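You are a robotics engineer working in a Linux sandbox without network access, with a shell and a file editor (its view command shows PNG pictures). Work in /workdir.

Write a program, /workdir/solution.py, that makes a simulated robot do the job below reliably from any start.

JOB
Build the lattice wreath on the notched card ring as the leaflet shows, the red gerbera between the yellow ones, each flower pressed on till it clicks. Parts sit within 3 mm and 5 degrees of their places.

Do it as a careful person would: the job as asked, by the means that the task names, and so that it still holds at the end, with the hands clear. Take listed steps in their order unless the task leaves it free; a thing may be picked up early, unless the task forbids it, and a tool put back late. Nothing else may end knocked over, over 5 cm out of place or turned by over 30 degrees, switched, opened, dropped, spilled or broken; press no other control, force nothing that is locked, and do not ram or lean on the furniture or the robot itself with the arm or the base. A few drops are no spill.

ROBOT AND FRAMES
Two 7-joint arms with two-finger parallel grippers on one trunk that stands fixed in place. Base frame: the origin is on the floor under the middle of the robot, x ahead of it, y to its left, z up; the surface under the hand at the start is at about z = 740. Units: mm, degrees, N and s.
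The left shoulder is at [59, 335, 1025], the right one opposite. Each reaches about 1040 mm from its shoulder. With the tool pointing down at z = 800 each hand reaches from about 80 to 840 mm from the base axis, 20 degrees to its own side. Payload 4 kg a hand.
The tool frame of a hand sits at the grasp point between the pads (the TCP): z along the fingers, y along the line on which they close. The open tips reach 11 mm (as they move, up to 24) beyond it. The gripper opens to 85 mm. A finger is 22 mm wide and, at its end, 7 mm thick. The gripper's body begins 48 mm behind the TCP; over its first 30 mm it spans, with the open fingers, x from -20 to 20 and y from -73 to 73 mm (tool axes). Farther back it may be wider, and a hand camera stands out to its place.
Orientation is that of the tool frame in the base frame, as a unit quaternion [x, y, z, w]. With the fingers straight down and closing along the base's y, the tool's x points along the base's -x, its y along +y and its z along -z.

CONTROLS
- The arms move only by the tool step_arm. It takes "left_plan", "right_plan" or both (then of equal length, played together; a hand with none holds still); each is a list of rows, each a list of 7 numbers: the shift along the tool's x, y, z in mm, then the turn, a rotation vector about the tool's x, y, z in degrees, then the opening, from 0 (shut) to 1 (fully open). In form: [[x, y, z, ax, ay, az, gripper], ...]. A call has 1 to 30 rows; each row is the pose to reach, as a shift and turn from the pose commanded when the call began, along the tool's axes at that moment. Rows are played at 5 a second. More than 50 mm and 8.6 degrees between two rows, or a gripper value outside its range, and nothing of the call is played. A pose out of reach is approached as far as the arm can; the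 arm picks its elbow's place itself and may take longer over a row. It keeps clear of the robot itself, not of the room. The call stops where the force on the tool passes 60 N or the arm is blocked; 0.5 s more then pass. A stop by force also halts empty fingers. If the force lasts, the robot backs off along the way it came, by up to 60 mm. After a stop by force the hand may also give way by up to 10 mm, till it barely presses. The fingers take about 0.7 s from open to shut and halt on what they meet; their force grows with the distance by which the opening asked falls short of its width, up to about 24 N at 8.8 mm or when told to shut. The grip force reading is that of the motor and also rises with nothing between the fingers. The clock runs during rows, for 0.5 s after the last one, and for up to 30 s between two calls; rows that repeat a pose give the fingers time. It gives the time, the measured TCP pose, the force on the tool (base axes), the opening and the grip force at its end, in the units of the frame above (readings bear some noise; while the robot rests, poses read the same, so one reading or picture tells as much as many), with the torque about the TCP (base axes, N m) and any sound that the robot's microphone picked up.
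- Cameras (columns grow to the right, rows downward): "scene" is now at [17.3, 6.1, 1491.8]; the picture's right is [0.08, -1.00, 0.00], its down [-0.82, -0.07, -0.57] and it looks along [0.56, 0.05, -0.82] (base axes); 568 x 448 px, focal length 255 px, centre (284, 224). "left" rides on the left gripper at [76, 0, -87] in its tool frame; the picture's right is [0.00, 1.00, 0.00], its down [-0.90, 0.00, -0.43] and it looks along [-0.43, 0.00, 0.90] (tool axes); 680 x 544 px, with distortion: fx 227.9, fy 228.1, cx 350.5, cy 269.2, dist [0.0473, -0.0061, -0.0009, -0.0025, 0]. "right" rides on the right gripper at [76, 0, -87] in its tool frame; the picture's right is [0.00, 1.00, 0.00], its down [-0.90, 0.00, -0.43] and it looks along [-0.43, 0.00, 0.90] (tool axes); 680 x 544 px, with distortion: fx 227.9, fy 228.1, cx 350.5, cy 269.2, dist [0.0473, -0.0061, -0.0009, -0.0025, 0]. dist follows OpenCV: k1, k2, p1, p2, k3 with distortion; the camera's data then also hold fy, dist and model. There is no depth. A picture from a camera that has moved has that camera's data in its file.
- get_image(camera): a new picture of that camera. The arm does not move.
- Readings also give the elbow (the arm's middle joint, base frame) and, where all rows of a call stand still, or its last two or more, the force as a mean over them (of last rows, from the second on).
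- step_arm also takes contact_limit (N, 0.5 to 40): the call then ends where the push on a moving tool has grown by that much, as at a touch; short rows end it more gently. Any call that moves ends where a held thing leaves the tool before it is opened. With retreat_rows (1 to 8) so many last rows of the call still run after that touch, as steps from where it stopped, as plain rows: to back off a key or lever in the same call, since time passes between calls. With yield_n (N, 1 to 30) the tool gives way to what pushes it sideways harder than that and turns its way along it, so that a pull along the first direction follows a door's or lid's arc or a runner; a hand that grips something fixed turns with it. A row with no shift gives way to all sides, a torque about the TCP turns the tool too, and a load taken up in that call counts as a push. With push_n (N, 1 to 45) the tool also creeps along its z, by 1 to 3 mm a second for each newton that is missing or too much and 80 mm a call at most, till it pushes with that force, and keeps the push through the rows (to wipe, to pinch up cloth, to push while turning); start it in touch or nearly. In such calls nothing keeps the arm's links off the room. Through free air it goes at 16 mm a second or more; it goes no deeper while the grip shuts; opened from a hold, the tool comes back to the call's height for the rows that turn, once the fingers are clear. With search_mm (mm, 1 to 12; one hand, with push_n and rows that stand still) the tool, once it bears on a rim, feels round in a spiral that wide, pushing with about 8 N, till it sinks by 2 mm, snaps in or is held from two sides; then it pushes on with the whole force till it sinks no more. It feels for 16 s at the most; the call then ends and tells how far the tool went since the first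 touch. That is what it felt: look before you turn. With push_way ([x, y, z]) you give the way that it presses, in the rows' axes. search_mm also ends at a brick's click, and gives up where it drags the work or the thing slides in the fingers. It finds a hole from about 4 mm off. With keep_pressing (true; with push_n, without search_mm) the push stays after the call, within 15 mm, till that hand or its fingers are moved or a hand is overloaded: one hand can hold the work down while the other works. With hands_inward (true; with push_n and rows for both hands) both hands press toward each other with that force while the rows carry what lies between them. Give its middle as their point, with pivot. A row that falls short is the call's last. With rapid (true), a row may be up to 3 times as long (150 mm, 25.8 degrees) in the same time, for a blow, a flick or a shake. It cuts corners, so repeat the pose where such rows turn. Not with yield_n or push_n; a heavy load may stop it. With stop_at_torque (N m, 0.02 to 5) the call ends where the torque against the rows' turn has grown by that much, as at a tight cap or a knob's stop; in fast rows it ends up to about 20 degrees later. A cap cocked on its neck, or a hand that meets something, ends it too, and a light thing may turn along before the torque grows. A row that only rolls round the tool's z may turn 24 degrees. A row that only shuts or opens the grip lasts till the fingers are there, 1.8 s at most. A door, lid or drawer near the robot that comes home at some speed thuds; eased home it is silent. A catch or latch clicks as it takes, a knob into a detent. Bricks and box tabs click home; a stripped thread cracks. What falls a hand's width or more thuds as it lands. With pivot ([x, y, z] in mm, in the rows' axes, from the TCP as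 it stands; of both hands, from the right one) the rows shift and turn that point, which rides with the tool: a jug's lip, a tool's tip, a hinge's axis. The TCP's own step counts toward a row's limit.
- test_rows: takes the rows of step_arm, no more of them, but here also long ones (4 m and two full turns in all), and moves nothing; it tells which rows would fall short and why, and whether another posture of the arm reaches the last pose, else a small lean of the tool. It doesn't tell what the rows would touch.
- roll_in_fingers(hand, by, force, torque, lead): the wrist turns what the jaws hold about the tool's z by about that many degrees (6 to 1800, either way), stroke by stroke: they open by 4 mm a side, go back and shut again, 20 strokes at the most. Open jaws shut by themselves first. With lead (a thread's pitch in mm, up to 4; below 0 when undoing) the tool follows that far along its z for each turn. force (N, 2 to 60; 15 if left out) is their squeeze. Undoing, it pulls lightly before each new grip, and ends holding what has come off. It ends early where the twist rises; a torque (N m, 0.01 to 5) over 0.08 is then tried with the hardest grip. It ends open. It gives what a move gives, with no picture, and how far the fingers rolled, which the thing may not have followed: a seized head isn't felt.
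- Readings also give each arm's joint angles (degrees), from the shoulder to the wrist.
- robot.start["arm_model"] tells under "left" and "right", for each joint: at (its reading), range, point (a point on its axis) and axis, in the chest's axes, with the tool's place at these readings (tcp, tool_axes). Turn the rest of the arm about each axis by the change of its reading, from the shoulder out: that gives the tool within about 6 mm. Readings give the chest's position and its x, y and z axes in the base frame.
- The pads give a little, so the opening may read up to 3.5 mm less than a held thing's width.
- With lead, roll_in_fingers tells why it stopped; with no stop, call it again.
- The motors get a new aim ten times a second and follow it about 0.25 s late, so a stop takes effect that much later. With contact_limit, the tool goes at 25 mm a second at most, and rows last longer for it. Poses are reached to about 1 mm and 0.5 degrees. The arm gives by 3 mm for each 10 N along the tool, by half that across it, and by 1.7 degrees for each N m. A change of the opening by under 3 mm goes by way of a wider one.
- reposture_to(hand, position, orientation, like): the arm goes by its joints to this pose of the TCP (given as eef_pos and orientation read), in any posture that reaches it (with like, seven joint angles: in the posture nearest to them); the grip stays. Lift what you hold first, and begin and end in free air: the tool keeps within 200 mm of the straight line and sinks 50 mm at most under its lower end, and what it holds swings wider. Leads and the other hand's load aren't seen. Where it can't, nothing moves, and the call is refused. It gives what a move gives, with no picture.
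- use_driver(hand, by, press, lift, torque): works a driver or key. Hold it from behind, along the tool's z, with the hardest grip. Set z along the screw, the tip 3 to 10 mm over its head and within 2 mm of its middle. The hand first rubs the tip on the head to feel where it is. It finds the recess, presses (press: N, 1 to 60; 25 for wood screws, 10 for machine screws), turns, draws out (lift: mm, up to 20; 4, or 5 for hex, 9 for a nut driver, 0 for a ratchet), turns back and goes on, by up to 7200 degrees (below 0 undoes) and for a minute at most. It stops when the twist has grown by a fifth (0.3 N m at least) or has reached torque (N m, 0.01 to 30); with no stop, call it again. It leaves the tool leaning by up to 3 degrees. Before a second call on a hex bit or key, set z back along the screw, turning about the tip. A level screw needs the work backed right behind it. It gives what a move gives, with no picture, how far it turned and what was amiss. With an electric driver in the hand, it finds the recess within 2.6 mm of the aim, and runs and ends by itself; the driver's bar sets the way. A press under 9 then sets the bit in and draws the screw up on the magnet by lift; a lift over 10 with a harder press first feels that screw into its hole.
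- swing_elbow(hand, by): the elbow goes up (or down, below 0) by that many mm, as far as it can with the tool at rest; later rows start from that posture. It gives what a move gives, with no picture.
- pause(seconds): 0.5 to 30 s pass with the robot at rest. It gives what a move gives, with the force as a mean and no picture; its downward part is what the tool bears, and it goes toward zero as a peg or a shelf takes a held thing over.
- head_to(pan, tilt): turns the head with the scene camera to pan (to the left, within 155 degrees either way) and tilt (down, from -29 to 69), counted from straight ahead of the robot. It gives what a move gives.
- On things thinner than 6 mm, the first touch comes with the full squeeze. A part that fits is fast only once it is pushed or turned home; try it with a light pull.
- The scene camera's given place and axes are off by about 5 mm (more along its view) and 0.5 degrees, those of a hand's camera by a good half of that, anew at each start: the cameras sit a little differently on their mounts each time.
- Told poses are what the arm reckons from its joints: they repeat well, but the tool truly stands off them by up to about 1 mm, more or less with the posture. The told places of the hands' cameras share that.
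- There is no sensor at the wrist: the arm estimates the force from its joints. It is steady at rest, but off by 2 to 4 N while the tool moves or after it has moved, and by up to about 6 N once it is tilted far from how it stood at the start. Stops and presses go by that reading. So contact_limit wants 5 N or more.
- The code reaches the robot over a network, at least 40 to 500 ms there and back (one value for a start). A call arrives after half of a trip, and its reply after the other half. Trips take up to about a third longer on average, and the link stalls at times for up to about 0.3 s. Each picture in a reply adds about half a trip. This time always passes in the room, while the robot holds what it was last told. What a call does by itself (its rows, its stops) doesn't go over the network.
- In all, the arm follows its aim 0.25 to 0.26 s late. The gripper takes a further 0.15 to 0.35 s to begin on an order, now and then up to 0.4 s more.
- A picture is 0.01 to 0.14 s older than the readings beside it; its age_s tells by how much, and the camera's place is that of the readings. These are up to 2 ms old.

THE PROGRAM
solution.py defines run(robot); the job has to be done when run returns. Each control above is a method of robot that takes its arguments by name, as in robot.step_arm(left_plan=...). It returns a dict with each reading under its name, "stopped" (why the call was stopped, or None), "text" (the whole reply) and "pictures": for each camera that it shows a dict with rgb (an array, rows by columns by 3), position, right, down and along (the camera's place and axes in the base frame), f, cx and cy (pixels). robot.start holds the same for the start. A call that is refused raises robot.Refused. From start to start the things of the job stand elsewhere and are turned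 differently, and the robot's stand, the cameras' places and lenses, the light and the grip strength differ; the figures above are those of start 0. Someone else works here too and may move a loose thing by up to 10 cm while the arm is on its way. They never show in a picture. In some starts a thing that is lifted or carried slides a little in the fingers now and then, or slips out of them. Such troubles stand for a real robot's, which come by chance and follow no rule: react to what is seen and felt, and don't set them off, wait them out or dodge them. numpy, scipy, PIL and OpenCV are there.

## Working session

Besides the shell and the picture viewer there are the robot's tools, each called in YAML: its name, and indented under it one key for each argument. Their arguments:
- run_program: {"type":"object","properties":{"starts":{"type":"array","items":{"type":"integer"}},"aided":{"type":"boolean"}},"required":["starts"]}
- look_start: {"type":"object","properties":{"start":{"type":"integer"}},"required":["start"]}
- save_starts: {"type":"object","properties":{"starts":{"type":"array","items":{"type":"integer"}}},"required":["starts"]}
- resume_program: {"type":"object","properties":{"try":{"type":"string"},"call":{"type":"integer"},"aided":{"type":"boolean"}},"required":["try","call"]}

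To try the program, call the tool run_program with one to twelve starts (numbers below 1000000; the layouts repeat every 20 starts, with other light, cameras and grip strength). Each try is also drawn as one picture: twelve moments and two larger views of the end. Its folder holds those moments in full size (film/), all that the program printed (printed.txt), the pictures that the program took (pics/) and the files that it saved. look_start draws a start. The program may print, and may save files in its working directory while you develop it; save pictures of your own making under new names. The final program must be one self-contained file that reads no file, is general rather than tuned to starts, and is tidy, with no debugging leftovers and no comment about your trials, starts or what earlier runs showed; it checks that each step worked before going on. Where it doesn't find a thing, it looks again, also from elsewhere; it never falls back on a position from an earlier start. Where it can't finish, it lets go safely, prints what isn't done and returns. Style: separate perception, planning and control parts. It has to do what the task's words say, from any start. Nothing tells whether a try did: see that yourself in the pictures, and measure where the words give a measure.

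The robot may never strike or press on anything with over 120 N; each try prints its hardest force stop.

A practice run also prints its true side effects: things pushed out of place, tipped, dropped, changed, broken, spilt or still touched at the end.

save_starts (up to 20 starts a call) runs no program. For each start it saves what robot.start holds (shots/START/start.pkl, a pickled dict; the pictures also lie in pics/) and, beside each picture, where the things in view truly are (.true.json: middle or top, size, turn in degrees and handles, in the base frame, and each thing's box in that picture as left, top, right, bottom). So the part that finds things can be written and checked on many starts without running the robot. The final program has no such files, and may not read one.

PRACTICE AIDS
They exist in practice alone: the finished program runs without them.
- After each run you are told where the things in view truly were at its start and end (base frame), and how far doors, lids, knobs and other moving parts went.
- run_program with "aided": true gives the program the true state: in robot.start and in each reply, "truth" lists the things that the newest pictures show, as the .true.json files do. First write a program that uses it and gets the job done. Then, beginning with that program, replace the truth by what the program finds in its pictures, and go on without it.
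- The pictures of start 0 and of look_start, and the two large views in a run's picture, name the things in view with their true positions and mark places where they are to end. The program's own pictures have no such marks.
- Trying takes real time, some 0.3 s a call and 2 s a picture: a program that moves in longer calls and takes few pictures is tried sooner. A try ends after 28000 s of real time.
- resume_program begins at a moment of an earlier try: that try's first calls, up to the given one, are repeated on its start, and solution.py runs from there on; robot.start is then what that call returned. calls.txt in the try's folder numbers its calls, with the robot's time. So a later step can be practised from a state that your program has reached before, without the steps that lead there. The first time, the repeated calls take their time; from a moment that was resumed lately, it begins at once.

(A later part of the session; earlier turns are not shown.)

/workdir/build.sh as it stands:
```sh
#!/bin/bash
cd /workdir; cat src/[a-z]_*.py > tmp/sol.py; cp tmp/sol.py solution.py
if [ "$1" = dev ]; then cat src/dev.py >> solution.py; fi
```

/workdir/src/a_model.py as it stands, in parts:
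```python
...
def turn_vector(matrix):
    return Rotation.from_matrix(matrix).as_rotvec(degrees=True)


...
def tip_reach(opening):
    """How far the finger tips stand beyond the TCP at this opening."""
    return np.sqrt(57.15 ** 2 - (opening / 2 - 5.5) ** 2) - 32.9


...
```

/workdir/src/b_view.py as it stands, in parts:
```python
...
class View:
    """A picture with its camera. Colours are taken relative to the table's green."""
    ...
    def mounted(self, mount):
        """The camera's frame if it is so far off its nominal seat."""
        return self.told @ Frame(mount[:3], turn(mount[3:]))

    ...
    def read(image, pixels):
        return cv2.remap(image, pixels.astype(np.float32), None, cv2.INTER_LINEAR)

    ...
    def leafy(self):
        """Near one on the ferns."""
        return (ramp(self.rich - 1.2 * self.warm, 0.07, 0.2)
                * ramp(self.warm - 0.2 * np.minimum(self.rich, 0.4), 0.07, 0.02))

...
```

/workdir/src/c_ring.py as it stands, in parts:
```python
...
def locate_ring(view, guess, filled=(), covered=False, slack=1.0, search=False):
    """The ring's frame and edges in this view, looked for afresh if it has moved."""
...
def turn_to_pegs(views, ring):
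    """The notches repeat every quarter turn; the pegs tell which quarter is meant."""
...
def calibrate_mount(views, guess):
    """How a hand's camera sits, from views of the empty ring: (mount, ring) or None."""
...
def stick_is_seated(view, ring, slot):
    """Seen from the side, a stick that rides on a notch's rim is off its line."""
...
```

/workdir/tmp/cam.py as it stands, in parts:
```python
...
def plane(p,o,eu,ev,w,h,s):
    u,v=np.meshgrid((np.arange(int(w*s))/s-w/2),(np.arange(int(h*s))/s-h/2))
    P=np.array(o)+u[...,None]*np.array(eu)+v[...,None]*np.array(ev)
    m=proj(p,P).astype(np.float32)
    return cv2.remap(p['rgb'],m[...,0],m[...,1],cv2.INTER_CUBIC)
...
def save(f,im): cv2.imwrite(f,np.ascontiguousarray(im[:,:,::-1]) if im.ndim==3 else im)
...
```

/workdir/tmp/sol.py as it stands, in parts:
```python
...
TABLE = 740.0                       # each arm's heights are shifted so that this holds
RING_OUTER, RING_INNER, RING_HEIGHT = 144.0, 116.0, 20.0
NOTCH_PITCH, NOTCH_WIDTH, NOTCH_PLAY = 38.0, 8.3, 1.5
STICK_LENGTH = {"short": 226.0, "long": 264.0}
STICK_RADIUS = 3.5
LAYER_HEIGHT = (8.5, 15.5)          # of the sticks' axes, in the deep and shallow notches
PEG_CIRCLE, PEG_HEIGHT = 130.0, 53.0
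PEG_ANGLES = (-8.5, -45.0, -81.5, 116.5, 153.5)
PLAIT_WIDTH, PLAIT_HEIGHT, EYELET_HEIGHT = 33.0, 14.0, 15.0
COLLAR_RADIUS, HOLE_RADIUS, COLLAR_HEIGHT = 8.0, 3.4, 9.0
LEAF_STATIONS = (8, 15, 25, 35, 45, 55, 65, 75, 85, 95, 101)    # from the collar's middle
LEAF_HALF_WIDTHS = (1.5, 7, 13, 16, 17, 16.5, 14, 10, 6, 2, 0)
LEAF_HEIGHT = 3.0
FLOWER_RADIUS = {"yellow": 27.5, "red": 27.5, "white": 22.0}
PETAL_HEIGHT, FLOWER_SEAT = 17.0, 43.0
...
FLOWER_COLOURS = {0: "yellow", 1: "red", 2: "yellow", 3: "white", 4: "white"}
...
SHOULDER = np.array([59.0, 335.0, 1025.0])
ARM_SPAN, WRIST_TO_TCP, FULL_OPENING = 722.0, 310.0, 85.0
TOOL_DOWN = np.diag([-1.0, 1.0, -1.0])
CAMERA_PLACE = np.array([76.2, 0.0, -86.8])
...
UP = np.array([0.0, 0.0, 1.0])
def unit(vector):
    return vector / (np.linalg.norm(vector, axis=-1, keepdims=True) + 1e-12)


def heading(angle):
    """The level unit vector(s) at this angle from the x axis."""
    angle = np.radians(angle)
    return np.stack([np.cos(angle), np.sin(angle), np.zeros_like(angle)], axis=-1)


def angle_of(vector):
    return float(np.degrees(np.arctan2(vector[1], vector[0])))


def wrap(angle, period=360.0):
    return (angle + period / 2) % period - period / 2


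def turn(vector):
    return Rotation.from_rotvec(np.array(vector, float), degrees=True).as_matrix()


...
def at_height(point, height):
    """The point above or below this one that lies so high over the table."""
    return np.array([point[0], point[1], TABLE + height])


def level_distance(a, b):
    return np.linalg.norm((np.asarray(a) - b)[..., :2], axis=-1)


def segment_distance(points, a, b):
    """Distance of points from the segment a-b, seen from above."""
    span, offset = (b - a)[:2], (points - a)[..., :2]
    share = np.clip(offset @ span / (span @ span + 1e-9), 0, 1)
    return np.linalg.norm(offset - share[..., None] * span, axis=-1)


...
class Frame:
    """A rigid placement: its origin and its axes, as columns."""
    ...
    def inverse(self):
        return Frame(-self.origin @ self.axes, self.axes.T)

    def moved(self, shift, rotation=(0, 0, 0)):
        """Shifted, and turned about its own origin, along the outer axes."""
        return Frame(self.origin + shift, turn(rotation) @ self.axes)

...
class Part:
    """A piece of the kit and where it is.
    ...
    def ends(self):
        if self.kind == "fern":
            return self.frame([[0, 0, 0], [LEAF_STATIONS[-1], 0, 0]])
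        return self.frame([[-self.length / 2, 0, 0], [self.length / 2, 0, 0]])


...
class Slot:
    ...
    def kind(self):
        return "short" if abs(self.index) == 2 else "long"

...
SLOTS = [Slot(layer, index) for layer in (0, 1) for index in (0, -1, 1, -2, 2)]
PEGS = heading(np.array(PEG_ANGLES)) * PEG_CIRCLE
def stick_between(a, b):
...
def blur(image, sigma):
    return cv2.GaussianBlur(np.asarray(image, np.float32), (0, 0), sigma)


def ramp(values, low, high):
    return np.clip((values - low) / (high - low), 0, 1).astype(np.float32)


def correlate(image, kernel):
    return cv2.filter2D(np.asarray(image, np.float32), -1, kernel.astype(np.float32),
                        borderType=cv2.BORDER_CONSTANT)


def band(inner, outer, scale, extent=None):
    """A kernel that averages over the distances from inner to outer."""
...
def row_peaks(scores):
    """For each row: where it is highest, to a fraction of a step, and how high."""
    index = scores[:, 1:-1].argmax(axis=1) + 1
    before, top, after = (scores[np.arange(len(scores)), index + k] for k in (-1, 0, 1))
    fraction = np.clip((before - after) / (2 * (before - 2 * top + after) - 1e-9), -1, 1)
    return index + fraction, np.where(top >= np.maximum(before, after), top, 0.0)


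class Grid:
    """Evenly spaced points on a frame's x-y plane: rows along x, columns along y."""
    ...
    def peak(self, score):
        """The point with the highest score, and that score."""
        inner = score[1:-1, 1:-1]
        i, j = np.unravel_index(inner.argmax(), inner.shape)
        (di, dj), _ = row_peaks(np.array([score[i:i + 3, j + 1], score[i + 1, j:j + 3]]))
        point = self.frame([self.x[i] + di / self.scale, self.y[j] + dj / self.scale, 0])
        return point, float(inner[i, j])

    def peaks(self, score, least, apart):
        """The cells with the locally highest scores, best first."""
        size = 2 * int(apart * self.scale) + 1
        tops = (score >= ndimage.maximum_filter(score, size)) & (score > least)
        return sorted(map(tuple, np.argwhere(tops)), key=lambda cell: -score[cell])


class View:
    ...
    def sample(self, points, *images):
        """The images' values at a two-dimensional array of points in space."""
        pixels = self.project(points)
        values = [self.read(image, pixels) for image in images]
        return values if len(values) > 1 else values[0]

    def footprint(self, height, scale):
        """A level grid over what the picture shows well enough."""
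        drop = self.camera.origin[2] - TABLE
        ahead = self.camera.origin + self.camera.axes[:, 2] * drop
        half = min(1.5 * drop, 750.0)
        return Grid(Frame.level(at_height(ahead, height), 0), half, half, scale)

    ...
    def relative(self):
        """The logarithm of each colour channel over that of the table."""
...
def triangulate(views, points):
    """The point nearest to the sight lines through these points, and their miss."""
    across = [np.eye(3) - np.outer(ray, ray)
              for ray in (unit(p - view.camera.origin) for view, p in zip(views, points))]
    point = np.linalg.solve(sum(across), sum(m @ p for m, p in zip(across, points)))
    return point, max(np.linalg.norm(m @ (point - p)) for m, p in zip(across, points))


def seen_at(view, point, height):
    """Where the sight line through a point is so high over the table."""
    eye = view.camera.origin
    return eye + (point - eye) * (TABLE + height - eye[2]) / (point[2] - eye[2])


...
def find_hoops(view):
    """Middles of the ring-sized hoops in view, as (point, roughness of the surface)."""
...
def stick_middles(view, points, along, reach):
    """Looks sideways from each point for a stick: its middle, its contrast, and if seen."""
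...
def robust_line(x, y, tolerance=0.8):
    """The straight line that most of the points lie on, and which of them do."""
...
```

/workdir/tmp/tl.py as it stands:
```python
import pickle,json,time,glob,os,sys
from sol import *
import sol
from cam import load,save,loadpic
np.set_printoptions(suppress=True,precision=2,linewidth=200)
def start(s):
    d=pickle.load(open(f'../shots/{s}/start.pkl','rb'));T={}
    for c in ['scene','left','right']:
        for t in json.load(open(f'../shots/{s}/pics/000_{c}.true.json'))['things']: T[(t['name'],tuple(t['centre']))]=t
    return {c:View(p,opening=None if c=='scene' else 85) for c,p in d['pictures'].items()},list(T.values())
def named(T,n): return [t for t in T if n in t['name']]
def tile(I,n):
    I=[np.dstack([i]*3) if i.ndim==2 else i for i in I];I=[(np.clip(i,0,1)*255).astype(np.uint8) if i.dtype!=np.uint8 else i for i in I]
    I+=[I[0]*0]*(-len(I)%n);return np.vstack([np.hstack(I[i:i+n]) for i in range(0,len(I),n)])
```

```bash
cd /workdir; cat > src/d_parts.py <<'EOF'
# ======================================================================================
# Perception: sticks
# ======================================================================================

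def ridge_lines(view):
    """Rough straight runs of stick-wide, straw-coloured ridge, as pairs of end points."""
    grid = view.footprint(10, 0.8)
    straw = blur(view.sample(grid.points, view.straw), 1.8)
    xx, yy, xy = (cv2.Sobel(straw, -1, *order) / 4 for order in ((0, 2), (2, 0), (1, 1)))
    spread = np.hypot((xx - yy) / 2, xy)
    strength = spread - (xx + yy) / 2 - np.abs(spread + (xx + yy) / 2)
    slope = np.hypot(*np.gradient(straw))
    crest = (strength > 0.012) & (slope < 0.9 * strength) & (straw > 0.15)
    points = grid.points[crest]
    directions = np.degrees(np.arctan2(2 * xy, xx - yy))[crest] / 2
    angles = (directions.round().astype(int)[:, None] + np.arange(-6, 7)) % 180
    offsets = ((points - grid.frame.origin)[:, None] * heading(angles + 90.0)).sum(axis=2)
    votes = angles * 1000 + (offsets / 3 + 500).astype(int)
    unused, lines = np.ones(len(points), bool), []
    while unused.any() and len(lines) < 30:
        counts = np.bincount(votes[unused].ravel())
        if counts.max() < 45:
            break
        voters = members = unused & (votes == counts.argmax()).any(axis=1)
        for _ in range(3):
            middle = points[members].mean(axis=0)
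            along = np.linalg.svd(points[members] - middle, full_matrices=False)[2][0]
            members = voters | (unused & (np.abs((points - middle) @ np.cross(UP, along)) < 3)
                                & (np.abs(wrap(directions - angle_of(along), 180)) < 15))
        unused = unused & ~members
        stations = np.sort((points[members] - middle) @ along)
        runs = np.split(stations, np.flatnonzero(np.diff(stations) > 6) + 1)
        stations = np.concatenate([run for run in runs if np.ptp(run) > 10] or [stations[:1]])
        for run in np.split(stations, np.flatnonzero(np.diff(stations) > 100) + 1):
            if np.ptp(run) > 70:
                lines.append((middle + along * run[0], middle + along * run[-1]))
    return lines


@dataclass
class Trace:
    """A stick as one view shows it; its height is only assumed."""
    ends: np.ndarray
    ends_seen: tuple
    yellowness: float
    shown: float                    # the share of its length that nothing hides


def trace_stick(view, a, b, reach=4.0):
    """Follows the stick that lies about from a to b, to its ends."""
    middle, along, half = (a + b) / 2, unit(b - a), np.linalg.norm(b - a) / 2
    for span in (reach, 2.5):
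        stations = np.arange(-half, half, 3.0)
        points = middle + np.outer(stations, along)
        middles, contrast, seen = stick_middles(view, points, along, span)
        found = seen & (contrast > max(0.06, 0.4 * np.percentile(contrast, 85)))
        if found.sum() < 12:
            return None
        across = unit(np.cross(along, middle - view.camera.origin))
        (slope, shift), on_line = robust_line(stations[found], (middles - points)[found] @ across)
        middle, along = middle + across * shift, unit(along + across * slope)
    strip = Grid(Frame(middle, np.column_stack([along, across, UP])), half + 170, 7.5, 2)
    straw, warm, rich, leafy, clear = view.sample(strip.points, view.straw, view.warm,
                                                  view.rich, view.leafy, view.clear)
    core, flanks = np.abs(strip.y) <= 2.5, np.abs(strip.y) >= 6
    profile = straw[:, core].mean(axis=1) - 0.7 * straw[:, flanks].min(axis=1)
    sure = np.searchsorted(strip.x, stations[found][on_line])
    on_stick = profile > 0.42 * np.median(profile[sure])
    unseen = clear[:, core].min(axis=1) < 0.99
    hidden = unseen | (leafy[:, core].mean(axis=1) > 0.3)
    runs, _ = ndimage.label(ndimage.binary_closing(on_stick | hidden, np.ones(24)))
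    run = np.flatnonzero(on_stick & (runs == np.bincount(runs[sure]).argmax()))
    if len(run) < 80:
        return None
    ends_seen = tuple(not unseen[max(0, i - 10):i + 10].any() for i in run[[0, -1]])
    yellowness = rich[run][:, core].mean() / max(warm[run][:, core].mean(), 0.01)
    return Trace(middle + np.outer(strip.x[run[[0, -1]]], along), ends_seen,
                 float(yellowness), len(run) / (np.ptp(run) + 1))


def find_sticks(view):
    sticks = []
    for a, b in ridge_lines(view):
        trace = trace_stick(view, a, b)
        if not trace or trace.yellowness < 0.8:
            continue
        stick = stick_between(*(seen_at(view, end, 10) for end in trace.ends))
        around = view.sample(Grid(stick.frame, stick.length / 2, 25, 0.5).points, view.bare)
        known = any(segment_distance(stick.place, *other.ends) < 5
                    and abs(wrap(stick.frame.yaw - other.frame.yaw, 180)) < 5 for other in sticks)
        if 120 < stick.length < 310 and around.mean() > 0.15 and not known:
            sticks.append(stick)
    return sticks


def measure_stick(above, aside, guess):
    """A stick's pose, from a view from over it and one from the side."""
    trace = trace_stick(above, *guess.ends, reach=11)
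    if not trace or trace.yellowness < 0.5 or not any(trace.ends_seen):
        return None
    best_score, best = 0.0, None
    shares = np.linspace(0, 1, 50)[:, None]
    heights = np.arange(2.0, 40, 1.5)
    low, high = (np.array([seen_at(above, end, h) for h in heights]) for end in trace.ends)
    across = unit(np.cross(UP, high[0] - low[0])) * 7.5
    for start in low:
        lines = start + shares * (high - start)[:, None]
        on, left, right = (aside.sample(lines + k * across, aside.straw) for k in (0, 1, -1))
        scores = (on - (left + right) / 2).mean(axis=1)
        if scores.max() > best_score:
            best_score, best = scores.max(), (start, high[scores.argmax()])
    second = best and trace_stick(aside, *best, reach=3)
    if not second:
        return None
    normal = np.cross(*(second.ends - aside.camera.origin))
    rays = trace.ends - above.camera.origin
    depths = (aside.camera.origin - above.camera.origin) @ normal / (rays @ normal)
    stick = stick_between(*(above.camera.origin + rays * depths[:, None]))
    return stick if stick.length > 120 and stick.ends[:, 2].min() > TABLE - 3 else None


def held_stick_end(view, stick):
    """How far from the stick's assumed middle its end under the camera is, or None.

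    The end has to show against the table.
    """
    along = stick.frame.axes[:, 0] * np.sign(stick.frame.axes[:, 0] @ view.tool.axes[:, 0])
    across = unit(np.cross(along, stick.place - view.camera.origin))
    strip = Grid(Frame(stick.place + along * 110, np.column_stack([along, across, UP])), 60, 8, 4)
    warm, clear = view.sample(strip.points, view.warm, view.clear)
    profile = (warm[:, np.abs(strip.y) <= 2].mean(axis=1)
               - warm[:, np.abs(strip.y) >= 6].mean(axis=1))
    seen = clear.min(axis=1) > 0.99
    level = np.percentile(profile * seen, 85)
    end = np.cumsum(seen * ((profile > 0.35 * level) - 0.45)).argmax()
    if level < 0.06 or not 20 < end < len(profile) - 20 or not seen[end + 8]:
        return None
    window = profile[end - 16:end + 17]
    index, _ = row_peaks((window[:-5] - window[5:])[None])
    return float(110 + strip.x[end] + (index[0] - 13.5) / strip.scale)


# ======================================================================================
# Perception: ferns
# ======================================================================================

def fern_outline_distance(x, y):
    """About how far outside a fern's outline a point of its own plane lies."""
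    half_width = np.interp(x, LEAF_STATIONS, LEAF_HALF_WIDTHS)
    beyond = np.maximum(np.maximum(LEAF_STATIONS[0] - x, x - LEAF_STATIONS[-1]), 0)
    return np.minimum(np.abs(y) - half_width + beyond, np.hypot(x, y) - COLLAR_RADIUS - 1)


def find_ferns(view):
    grid = view.footprint(5, 0.4)
    leafy, warm, rich, bare, clear = view.sample(
        grid.points, blur(view.leafy, 1), view.warm, view.rich, view.bare, view.clear)
    collar_green = correlate(leafy * np.clip(rich - 1.2 * warm, 0, 1), band(0, 8, grid.scale))
    x, y = np.mgrid[-44:45, -44:45] / grid.scale
    distance = [fern_outline_distance(x * c + y * s, y * c - x * s)
                for c, s, _ in heading(np.arange(0, 360, 6.0))]
    scores = np.array([correlate(leafy, (d < 0) / (d < 0).sum()
                                 - (np.abs(d - 5) < 4) / (np.abs(d - 5) < 4).sum())
                       for d in distance])
    on_table = correlate(bare, band(0, 45, grid.scale)) > 0.2 * clear
    score = (scores.max(axis=0) + 0.6 * collar_green) * (scores.max(axis=0) > 0.25) * on_table
    ferns = []
    for i, j in grid.peaks(score, 0.62, 8):
        fern = Part("fern", Frame.level(at_height(grid.points[i, j], 0),
                                        6.0 * scores[:, i, j].argmax()))
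        if all(level_distance(fern.ends.mean(axis=0), other.ends.mean(axis=0)) > 30
               and segment_distance(fern.place, *other.ends) > 15 for other in ferns):
            ferns.append(fern)
    return ferns


def rim_strength(image, radius, scale, extent):
    """For each cell: how much the image rises outward across a circle around it."""
    return correlate(image, band(radius, radius + 1.5, scale, extent)
                     - band(radius - 1.5, radius, scale, extent))


def find_collar(view, top, reach):
    """The middle of a collar's top face, near this frame and in its plane, and a score."""
    grid = Grid(top, reach + 11, reach + 11, 3)
    warm, rich, green, clear = view.sample(grid.points, view.warm, view.rich,
                                           view.relative[..., 1].copy(), view.clear)
    collar_green = np.clip(rich - 1.5 * warm, 0, 1) * ramp(warm, 0.05, -0.02)
    face = correlate(collar_green, band(0, COLLAR_RADIUS, 3))
    rim = rim_strength(collar_green, COLLAR_RADIUS, 3, 10)
    hole = np.clip(rim_strength(green, HOLE_RADIUS, 3, 10), 0, 1)
    score = np.sqrt(np.maximum(face + rim, 0) * hole) * clear
    near = np.hypot(grid.x[:, None], grid.y) < reach + 1
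    return grid.peak(score * near)


def fit_leaf(views, fern, free_pitch):
    """Turns a fern about its collar till its leaf matches the views; (frame, score)."""
    x, y = np.meshgrid(np.arange(14.0, 108), np.arange(-26.0, 27), indexing="ij")
    distance = fern_outline_distance(x, y)
    inside, outside = (distance < 0) & (distance > -7), (distance > 0) & (distance < 7)
    weights = inside / inside.sum() - outside / outside.sum()
    points = np.stack([x, y, np.full_like(x, LEAF_HEIGHT - COLLAR_HEIGHT)], axis=-1)
    top = Frame(fern(UP * COLLAR_HEIGHT), fern.axes)

    def posed(angles):
        return top @ Frame(np.zeros(3), turn(UP * angles[0]) @ turn([0, angles[1], 0]))

    def score(angles):
        return np.mean([(view.sample(posed(angles)(points), view.leafy) * weights).sum()
                        for view in views])

    pitches = np.arange(-24, 25, 6.0) if free_pitch else [0.0]
    yaw, pitch = max(((a, b) for a in np.arange(-24, 25, 3.0) for b in pitches), key=score)
    if free_pitch:
        yaw, pitch = max(((yaw + a, pitch + b) for a in (-2, -1, 0, 1, 2)
                          for b in np.arange(-4.5, 5, 1.5)), key=score)
    best = max(((yaw + a, pitch) for a in np.arange(-2, 2.1, 0.25)), key=score)
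    return posed(best) @ Frame.level(-UP * COLLAR_HEIGHT, 0), float(score(best))


def measure_fern(above, aside, guess):
    """A fern's pose, from a view from over it and one from the side."""
    top = Frame.level(at_height(guess.place, COLLAR_HEIGHT), guess.frame.yaw)
    first, score = find_collar(above, top, 12)
    if score < 0.15:
        return None
    second, score = find_collar(aside, Frame.level(seen_at(above, first, 22), 0), 16)
    top, miss = triangulate([above, aside], [first, second])
    if score < 0.12 or miss > 1.5 or top[2] < TABLE + 4:
        return None
    level = Frame.level(top - UP * COLLAR_HEIGHT, guess.frame.yaw)
    frame, score = fit_leaf([above, aside], level, True)
    return Part("fern", frame) if score > 0.2 else None


# ======================================================================================
# Perception: flowers
# ======================================================================================

def petal_map(view, colour):
    """Near one on petals of this colour."""
    if colour == "red":
        return ramp(view.warm - np.maximum(view.rich, 0), 0.45, 0.7)
    if colour == "yellow":
        return ramp(view.rich - 0.8 * view.warm, 0.08, 0.25) * ramp(view.warm, 0.03, 0.09)
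    return ramp(-view.rich, 0.04, 0.11) * ramp(view.relative[..., 2], 0.05, 0.2)


def find_flowers(view):
    grid = view.footprint(PETAL_HEIGHT, 0.6)
    bare, heart = view.sample(grid.points, view.bare, petal_map(view, "yellow"))
    flowers = []
    for colour, radius in FLOWER_RADIUS.items():
        petals = view.sample(grid.points, petal_map(view, colour))
        around = band(radius + 3, radius + 12, grid.scale)
        score = correlate(petals, band(10, radius - 3, grid.scale)) - correlate(petals, around)
        score *= correlate(bare, around) > 0.15
        if colour == "white":
            score *= correlate(heart, band(0, 8, grid.scale)) > 0.3
        flowers += [Part(colour, Frame.level(at_height(grid.points[cell], 0), 0))
                    for cell in grid.peaks(score, 0.5, 30)]
    return flowers


def flower_middle(view, colour, petals_frame, reach):
    """The middle of a flower's ring of petals, near this frame and in its plane."""
    radius = FLOWER_RADIUS[colour]
    grid = Grid(petals_frame, reach + radius + 6, reach + radius + 6, 2)
    petals, clear = view.sample(grid.points, petal_map(view, colour), view.clear)
    rim = band(radius - 8, radius - 2, 2, radius + 4) - band(radius - 2, radius + 4, 2)
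    near = np.hypot(grid.x[:, None], grid.y) < reach + 1
    return grid.peak(correlate(petals * clear, rim) * near)


def measure_flower(above, aside, guess):
    """A flower's pose, from a view from over it and one from the side."""
    petals = Frame.level(at_height(guess.place, PETAL_HEIGHT), 0)
    (first, score), (second, other) = (flower_middle(view, guess.kind, petals, 18)
                                       for view in (above, aside))
    middle, miss = triangulate([above, aside], [first, second])
    if min(score, other) < 0.35 or miss > 2:
        return None
    return Part(guess.kind, Frame.level(middle - UP * PETAL_HEIGHT, 0))


# ======================================================================================
# Perception: the plait
# ======================================================================================

def eyelet_score(view, grid):
    """High at the middle of a smooth washer with a sharp hole and a sharp rim."""
    colours = view.sample(grid.points, view.relative)
    slopes = [np.gradient(blur(image, 0.5 * grid.scale), 1 / grid.scale)
              for image in (colours[..., 1], 2 * (colours[..., 1] - colours[..., 2]))]
    xx, yy, xy = (sum(s[a] * s[b] for s in slopes) for a, b in ((0, 0), (1, 1), (0, 1)))
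    damping = xx + yy + 0.06 ** 2
    rims = band(2.8, 4.2, grid.scale, 9) + band(7.3, 8.7, grid.scale, 9)
    half = len(rims) // 2
    x, y = np.mgrid[-half:half + 1, -half:half + 1]
    twice = 2 * np.arctan2(y, x)
    roundness = (correlate((xx - yy) / damping, rims * np.cos(twice))
                 + correlate(2 * xy / damping, rims * np.sin(twice))) / 2
    return roundness * (view.sample(grid.points, view.clear) > 0.99)


def find_eyelets(view, plait, reach):
    """The eyelets that show near where they should be, as (place in the plait, point)."""
    found = []
    for local in PEGS + UP * EYELET_HEIGHT:
        grid = Grid(Frame(plait(local), plait.axes), reach + 11, reach + 11, 2)
        near = np.hypot(grid.x[:, None], grid.y) < reach + 1
        point, score = grid.peak(eyelet_score(view, grid) * near)
        if score > 0.42:
            found.append((local, point))
    return found


def find_plait(view, near):
    """The plait's rough frame, from its hoop and the pattern of its eyelets."""
    for middle, roughness in find_hoops(view):
        if roughness < 0.028 or level_distance(middle, near) > 150:
            continue
        grid = Grid(Frame.level(at_height(middle, EYELET_HEIGHT), 0), 155, 155, 1.5)
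        score = ndimage.maximum_filter(eyelet_score(view, grid), 15)
        yaws = np.arange(0, 360, 1.0)
        cells = (heading(yaws[:, None] + PEG_ANGLES) * PEG_CIRCLE - grid.x[0]) * grid.scale
        cells = cells.round().astype(int)
        support = np.maximum(score[cells[..., 0], cells[..., 1]] - 0.3, 0).sum(axis=1)
        support = ndimage.uniform_filter1d(support, 3, mode="wrap")
        plait = Frame.level(middle, yaws[support.argmax()])
        if len(find_eyelets(view, plait, 9)) >= 3:
            return plait
    return None


def fit_plait(sightings, plait, pivot, stiffness):
    """Moves the plait's frame till its eyelets lie on the sight lines.

    A sighting is (place in the plait, the camera's place, a point on the sight line).
    The stiffness holds back each of three shifts and three turns about the pivot.
    Gives the frame and the largest miss.
    """
    local, eyes, points = (np.array(column) for column in zip(*sightings))
    rays = unit(points - eyes)
    handle = Frame(pivot, np.eye(3))

    def posed(x):
        return handle.moved(x[:3], x[3:]) @ handle.inverse() @ plait

    def misses(x):
        return np.cross(posed(x)(local) - eyes, rays)

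    x = least_squares(lambda x: np.r_[misses(x).ravel(), x * stiffness], np.zeros(6)).x
    return posed(x), float(np.linalg.norm(misses(x), axis=1).max())


EOF
cat src/[a-z]_*.py > tmp/sol.py; cd tmp; cat > t.py <<'EOF'
from tl import *
I=[]
for s in range(20):
    V,T=start(s);o=''
    for c in('right','left'):
        v=V[c];t0=time.time();S=find_sticks(v);t1=time.time();F=find_ferns(v);t2=time.time();W=find_flowers(v);t3=time.time()
        o+=' | '+c[0]+' st'
        vis=lambda p:v.sample(np.array([[p]],float),v.clear)[0,0]>0
        ok=0
        for k in S:
            t=min(named(T,'stick'),key=lambda t:segment_distance(seen_at(v,np.array(t['centre']),10),*k.ends)+abs(wrap(t['yaw']-k.frame.yaw,180)));d=level_distance(seen_at(v,np.array(t['centre']),10),k.place)
            if d<12 and k.kind in t['name']: ok+=1
            else: o+=f" ({t['name'][0]}{k.length:.0f},{d:.0f})"
        o+=f' {ok} fe';ok=0
        for k in F:
            t=min(named(T,'fern'),key=lambda t:level_distance(t['centre'],k.frame([46.5,0,0])));d=level_distance(t['centre'],k.frame([46.5,0,0]));a=wrap(t['yaw']-k.frame.yaw)
            if d<14 and abs(a)<12: ok+=1
            else: o+=f" ({d:.0f},{a:.0f})"
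        o+=f" {ok}/{sum(vis(t['centre']) for t in named(T,'fern'))} "+''.join(k.kind[0] for k in W)
        if c=='left':
            t=named(T,'plait')[0];p=find_plait(v,np.array(t['centre']));o+=' pl '+(f"{wrap(p.yaw-t['yaw']-90):.0f} n{len(find_eyelets(v,p,9))}" if p else 'none')
        if (s,c) in((3,'right'),(1,'left'),(8,'right')): I+=[np.dstack([v.straw,v.leafy,v.bare*.4+.3*(1-v.clear)])[:420],np.dstack([petal_map(v,k) for k in('red','yellow','white')])[:420]]
    print(s,o)
print(t1-t0,t2-t1,t3-t2);save('a.png',tile(I,2))
EOF
python3 t.py
```

```text
0  | r st 10 fe (3,-177) 3/4 yrww | l st (l228,20) (l190,40) (l149,60) (s236,12) 1 fe 4/4 yyrww pl 0 n5
1  | r st (s205,32) 9 fe (16,1) 3/4 yyrww | l st (l203,36) (s196,14) (l152,57) 0 fe 3/3 yyrww pl 0 n5
2  | r st 9 fe 3/3 rw | l st 0 fe 3/3 yyrww pl 1 n5
3  | r st 9 fe 2/2 w | l st (l210,29) (l168,50) (l128,69) (s160,39) 1 fe 2/3 yyrww pl 1 n5
4  | r st (l202,33) (l201,31) (s186,16) (l203,33) (l201,31) (s184,24) (l203,33) (l202,34) (s184,22) 1 fe 4/4  | l st (l216,24) (s153,36) 6 fe 4/4 yyrww pl 0 n5
5  | r st 9 fe 3/4 yrww | l st (l173,47) 0 fe (16,1) 2/3 yyrw pl 0 n5
6  | r st (l243,13) (l245,12) (l246,13) (l245,12) (l244,12) (l246,13) (l264,147) 4 fe 4/4 w | l st (l263,13) (l263,13) (l199,37) (l263,13) (l238,20) (s224,16) 1 fe (18,-3) (16,1) 2/4 yyrww pl 1 n5
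7  | r st 10 fe 4/4 yww | l st (l141,62) 0 fe 3/3 yyrw pl 1 n4
8  | r st (l240,15) (l240,16) (l240,16) (l240,15) (l240,15) (l239,16) 3 fe 3/4 yw | l st 9 fe 3/3 yyrww pl 0 n5
9  | r st (s282,27) 9 fe 3/3 yrww | l st 1 fe 3/3 yyrw pl 0 n4
10  | r st 10 fe (6,178) 2/4 yrw | l st (l218,30) (l180,48) (l141,68) (s187,28) 0 fe 3/3 yyrw pl 0 n5
11  | r st 10 fe 4/4 yw | l st (l225,24) (s171,31) 6 fe 3/4 yyrw pl 1 n5
12  | r st 10 fe 2/2 yyww | l st (l212,33) (s148,40) (s146,47) 5 fe 3/3 yyrww pl 0 n5
13  | r st (l234,14) 8 fe (14,2) 2/3 yw | l st (s201,22) (s127,54) 7 fe 3/3 yyrww pl 1 n5
14  | r st 10 fe 4/4 yww | l st 0 fe 1/3 yyrw pl 1 n4
15  | r st (s209,14) (s185,19) 8 fe 2/2 yyw | l st (s174,25) 0 fe 3/2 yyrww pl 0 n5
16  | r st (l247,16) (l248,15) (l246,17) (l252,14) (l251,16) (l250,14) (l262,141) 4 fe 4/3  | l st (l230,23) (l186,45) (l141,68) (s168,34) 0 fe 4/4 yyrww pl 0 n5
17  | r st 9 fe 4/4 rw | l st (s176,29) 8 fe 3/3 yyrw pl 0 n5
18  | r st (l259,139) 10 fe 2/3 yrw | l st (l236,20) (l188,45) (l139,69) 1 fe 2/3 yyrww pl 0 n5
19  | r st 10 fe 3/4 yw | l st (l212,28) (l162,53) 2 fe 4/4 yyrw pl 1 n5
0.14107084274291992 0.9295287132263184 0.30849289894104004
```

View /workdir/tmp/a.png

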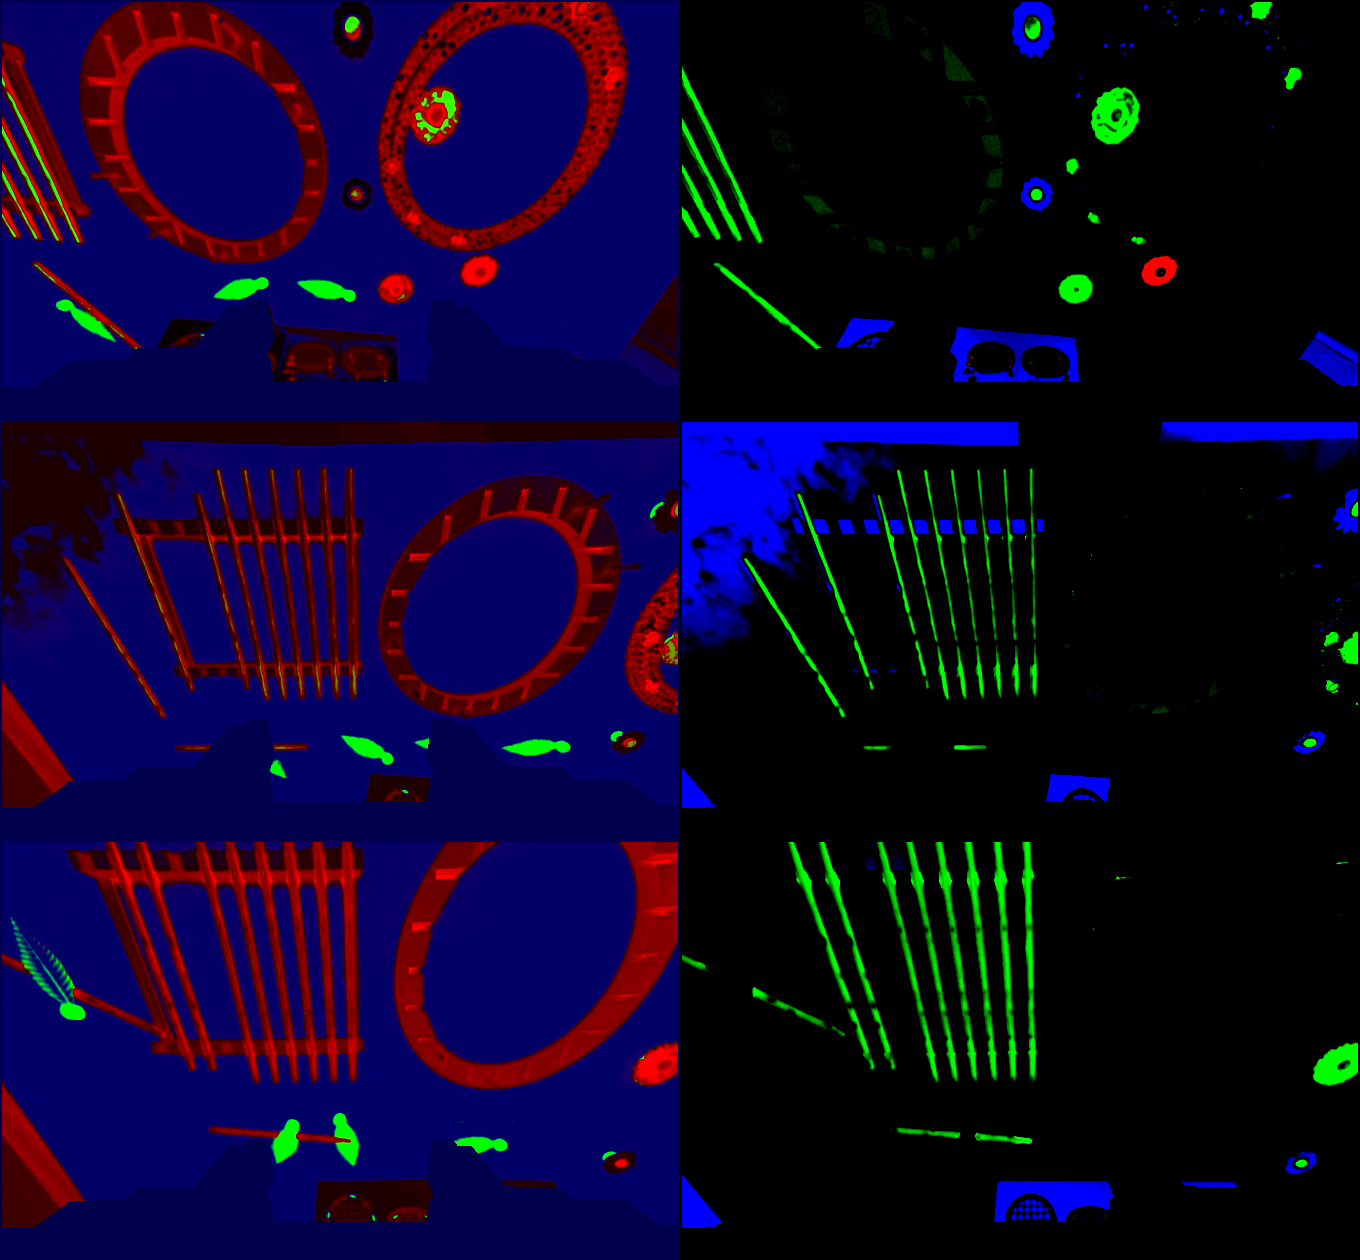

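```bash
cd /workdir; python3 - <<'EOF'
import re
f='src/b_view.py';s=open(f).read()
s=s.replace("""        return (ramp(self.rich - 1.2 * self.warm, 0.07, 0.2)
                * ramp(self.warm - 0.2 * np.minimum(self.rich, 0.4), 0.07, 0.02))""","""        red, green = blur(self.rgb[..., 0], 0.6), blur(self.rgb[..., 1], 0.6)
        return (ramp(self.rich - 1.2 * self.warm, 0.06, 0.18) * ramp(green - red, 4, 12)
                * ramp(self.warm - 0.2 * np.minimum(self.rich, 0.3), 0.07, 0.02))""")
open(f,'w').write(s)
f='src/d_parts.py';s=open(f).read()
s=s.replace("""    yellowness: float
    shown: float                    # the share of its length that nothing hides
""","""    yellowness: float
""").replace("""along), ends_seen,
                 float(yellowness), len(run) / (np.ptp(run) + 1))""","""along), ends_seen, float(yellowness))""")
s=s.replace('''def held_stick_end(''','''def covered_points(view, stick):
    """The points of a stick at which something lies on it."""
    strip = Grid(stick.frame, stick.length / 2 + 6, 1.5, 1)
    straw, leafy, clear = (values.mean(axis=1) for values in
                           view.sample(strip.points, view.straw, view.leafy, view.clear))
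    inside = np.abs(strip.x) < stick.length / 2 - 3
    missing = (straw < 0.3 * np.median(straw)) & (clear > 0.99)
    cut_short = stick.length < STICK_LENGTH[stick.kind] - 6
    return strip.points[missing & (inside | (cut_short & (leafy > 0.5))), 1]


def held_stick_end(''')
open(f,'w').write(s)
EOF
cat > src/e_plan.py <<'EOF'
# ======================================================================================
# Planning: tool poses for looking, gripping and placing
# ======================================================================================

STICK_OPENING, FERN_OPENING, PLAIT_OPENING = 20.0, 32.0, 50.0
TRAVEL_HEIGHT = 108.0               # of the TCP: what it holds then clears the flowers
SURVEY_HEIGHT = 250.0
SURVEY_PLACES = [(470, -250), (640, -330), (560, 30), (470, 330), (470, -520), (620, 300),
                 (400, 0), (470, 560)]


def tool_pose(place, yaw, lean=np.zeros(3)):
    """The tool pointing down; at yaw zero its camera is on the robot's side."""
    return Frame(np.array(place, float), turn(lean) @ turn(UP * yaw) @ TOOL_DOWN)


def yaw_and_lean(pose):
    axis = np.cross(-UP, pose.axes[:, 2])
    lean = unit(axis) * np.degrees(np.arctan2(np.linalg.norm(axis), -pose.axes[2, 2]))
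    return angle_of(-(turn(-lean) @ pose.axes)[:, 0]), lean


def shoulder(hand):
    return SHOULDER * [1, SIDE[hand], 1]


def stretch(hand, pose):
    """How far the wrist would be from the shoulder."""
    return float(np.linalg.norm(pose([0, 0, -WRIST_TO_TCP]) - shoulder(hand)))


def twist(hand, pose):
    """The last joint's share of the yaw, from one end of its range; 180 is the middle."""
    outward = angle_of(pose.origin - shoulder(hand))
    return (SIDE[hand] * (yaw_and_lean(pose)[0] - outward) + 20) % 360 - 20


def unwound_yaw(hand, pose):
    """The pose's yaw, counted so that turning between two never crosses the joint's stop."""
    return angle_of(pose.origin - shoulder(hand)) + SIDE[hand] * twist(hand, pose)


def strain(hand, pose):
    """A cost: near zero for an easy pose, a thousand and more for one out of reach."""
    reach, off_middle = stretch(hand, pose), abs(twist(hand, pose) - 170)
    return (1000.0 * (reach > ARM_SPAN) + 0.3 * max(0, reach - 640) + 0.3 * max(0, 300 - reach)
            + 1.5 * max(0, off_middle - 140) + 3 * np.linalg.norm(yaw_and_lean(pose)[1]))


def within_reach(hand, pose, pivot, axis=None):
    """The pose, leant about the pivot by as little as brings it within the arm's reach."""
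    if axis is None:
        axis = unit(np.cross(UP, pose.origin - shoulder(hand)))
    handle = Frame(pivot, np.eye(3))
    for angle in sorted(np.arange(-30.0, 31), key=abs):
        leant = handle.moved(0, axis * angle) @ handle.inverse() @ pose
        if stretch(hand, leant.moved(UP * 30)) < ARM_SPAN - 4:
            return leant
    return pose


def look_pose(hand, eye, height, yaw):
    """The tool at this height with its camera over the point eye, or as near as it gets."""
    pose = tool_pose(at_height(eye + heading(yaw) * CAMERA_PLACE[0], height), yaw)
    return within_reach(hand, pose, pose.origin)


def survey_pose(hand, place):
    yaw = 90.0 * SIDE[hand]
    return look_pose(hand, at_height(place, 0) - heading(yaw) * 40, SURVEY_HEIGHT, yaw)


def rest_pose(hand):
    return tool_pose(at_height([380, 500 * SIDE[hand]], SURVEY_HEIGHT), 90.0 * SIDE[hand])


def nearer_hand(place):
    return "left" if place[1] > 0 else "right"


def calibration_poses(hand, middle):
    """Views of the ring from all round, near and far."""
    outward = angle_of(middle - shoulder(hand))
    poses = []
    for turned, height, ahead in ((45, 150, 30), (110, 85, -25), (170, 170, 35),
                                  (230, 85, -25), (295, 130, 20)):
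        yaw = outward + SIDE[hand] * turned
        poses.append(tool_pose(at_height(middle + heading(yaw) * ahead, height), yaw))
    return poses


def inspection_poses(hand, part, yaw):
    """Two poses from which to measure a part: to its side, and over it."""
    back, height = (55.0, 125.0) if part.kind in STICK_LENGTH else (40.0, 85.0)
    eye = part.place - heading(yaw) * back
    sides = [look_pose(hand, eye + heading(yaw) * 30 + heading(yaw + way) * 0.75 * height,
                       height, yaw) for way in (-90, 90)]
    return (min(sides, key=lambda pose: strain(hand, pose) + 0.2 * pose.origin[0]),
            look_pose(hand, eye, height, yaw))


@dataclass
class Grasp:
    pose: Frame
    opening: float                  # on the way in
    width: float                    # once the fingers hold the part
    cost: float


def finger_clutter(view, pose, width, opening):
    """The share of the place where the open fingers will come down that isn't bare table."""
    across = np.arange(width / 2 + 3, opening / 2 + 11)
    points = [[[x, y, tip_reach(width) - 4] for x in range(-14, 15, 2)] for y in (*across, *-across)]
    bare, clear = view.sample(pose(points), view.bare, view.clear)
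    return float((clear - bare).mean())


def grasp_at(hand, tips, yaw, width, opening, view=None, may_roll=True):
    """The grasp that has the finger tips at this point once they hold the part."""
    upright = tool_pose(tips + UP * tip_reach(width), yaw)
    poses = [within_reach(hand, upright, tips, upright.axes[:, 1])]
    if may_roll:
        poses.append(within_reach(hand, upright, tips))
    costs = [strain(hand, pose) + 300 * abs(pose.axes[2, 1]) for pose in poses]
    pose = poses[int(np.argmin(costs))]
    dip = 6 * abs(pose.axes[2, 0]) + (width / 2 + 7) * abs(pose.axes[2, 1])
    pose = pose.moved(UP * max(0, TABLE + dip - tips[2]))
    clutter = finger_clutter(view, pose, width, opening) if view else 0
    return Grasp(pose, opening, width, min(costs) + 200 * clutter)


def plan_grasp(hand, part, view=None, yaw_now=None):
    """The easiest grasp of a stick, fern or flower; the view shows what is in the way."""
    if part.kind in STICK_LENGTH:
        # Off the middle, so that one end shows under the hand's camera.
        spare = part.length / 2 - STICK_LENGTH[part.kind] / 2
        options = [(part.frame([way * (offset + spare), 0, 0]) - UP * 3.3,
                    angle_of(-way * part.frame.axes[:, 0]), 0.5 * offset)
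                   for way in (1, -1) for offset in (21, 30, 40, 50, 60, 70)]
        width, opening = 2 * STICK_RADIUS, STICK_OPENING
    elif part.kind == "fern":
        # By the collar, with the leaf under the hand's camera.
        options = [(part.frame(UP * 4.5) - UP * 3, part.frame.yaw + 180, 0)]
        width, opening = 2 * COLLAR_RADIUS, FERN_OPENING
    else:
        options = [(part.place + UP * 8, yaw, 0) for yaw in np.arange(0, 360, 15.0)]
        width = 2 * FLOWER_RADIUS[part.kind]
        opening = width + 16
    grasps = []
    for tips, yaw, cost in options:
        grasp = grasp_at(hand, tips, yaw, width, opening, view)
        grasp.cost += cost + 0.02 * abs(twist(hand, grasp.pose) - 100)
        if yaw_now is not None:
            grasp.cost += 0.05 * abs(wrap(yaw - yaw_now))
        grasps.append(grasp)
    return min(grasps, key=lambda grasp: grasp.cost)


def plan_plait_grasp(hand, plait, ring, view):
    """A grasp across the plait's rim, on the side of the ring that faces this arm."""
    grasps = []
    for angle in np.arange(0, 360, 7.5):
        if np.abs(wrap(angle - np.array(PEG_ANGLES))).min() < 12:
            continue
        tips = plait(heading(angle) * PEG_CIRCLE + UP * 2.5)
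        for way in (-90, 90):
            grasp = grasp_at(hand, tips, plait.yaw + angle + way, PLAIT_WIDTH, PLAIT_OPENING,
                             view, may_roll=False)
            grasp.cost += (strain(hand, ring @ plait.inverse() @ grasp.pose)
                           + 0.3 * abs(wrap(ring.yaw + angle - 135 * SIDE[hand]))
                           + 0.02 * abs(twist(hand, grasp.pose) - 100))
            grasps.append(grasp)
    return min(grasps, key=lambda grasp: grasp.cost)


def observer_pose(hand, ring, holder):
    """Where the free hand watches the eyelets that are far from the holding hand."""
    pegs = ring(PEGS)
    far = pegs[level_distance(pegs, holder.origin) > 150].mean(axis=0) - ring.origin
    return look_pose(hand, ring.origin + unit(far) * 75, 135, angle_of(far))


def held_frame(tool, part):
    """A part's frame in the tool, once the pads have centred it and squared it up."""
    held = tool.inverse() @ part.frame
    if part.kind == "plait":
        return held
    if part.kind in STICK_LENGTH:
        along = held.axes[:, 0] * np.sign(held.axes[0, 0])
        pitch, spin = np.degrees(np.arctan2(-along[2], along[0])), 0.0
    else:
        pitch = np.degrees(np.arctan2(-held.axes[0, 2], -held.axes[2, 2]))
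        spin = -held.yaw if part.kind == "fern" else 0.0
    return Frame(held.origin * [1, 0, 1], turn([0, pitch, 0]) @ turn([180, 0, 0]) @ turn(UP * spin))


def easiest_spin(hand, place, held, spins, tool_now):
    """Of the turns that leave a part in the same place, the one the arm likes best."""
    def cost(spin):
        pose = place @ Frame.level([0, 0, 0], spin) @ held.inverse()
        return strain(hand, pose) + 0.05 * abs(twist(hand, pose) - twist(hand, tool_now))
    return Frame.level([0, 0, 0], min(spins, key=cost))


def fern_seat(peg):
    return Frame.level(PEGS[peg] + UP * (RING_HEIGHT + PLAIT_HEIGHT),
                       PEG_ANGLES[peg] + FERN_TURNS[peg])


def flower_seat(peg):
    """Turned so that the hand's camera is over the lattice."""
    return Frame.level(PEGS[peg] + UP * FLOWER_SEAT, PEG_ANGLES[peg] + 180)


def free_place(view, hands, near, ring, room=72.0):
    """A bare spot on the table that these hands reach with ease, or None."""
    grid = view.footprint(0, 0.25)
    bare = ndimage.median_filter(view.sample(grid.points, view.bare), 2) > 0.5
    good = ndimage.distance_transform_edt(np.pad(bare, 1))[1:-1, 1:-1] > room * grid.scale
    good &= level_distance(grid.points, ring.origin) > RING_OUTER
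    for hand in hands:
        good &= np.abs(level_distance(grid.points, shoulder(hand)) - 480) < 170
    spots = grid.points[good]
    return spots[level_distance(spots, near).argmin()] if len(spots) else None


EOF
cat > src/f_control.py <<'EOF'
# ======================================================================================
# Control: one arm with its gripper and camera
# ======================================================================================

class Setback(Exception):
    """A step didn't work; it is worth another look and another try."""


class Unfinished(Exception):
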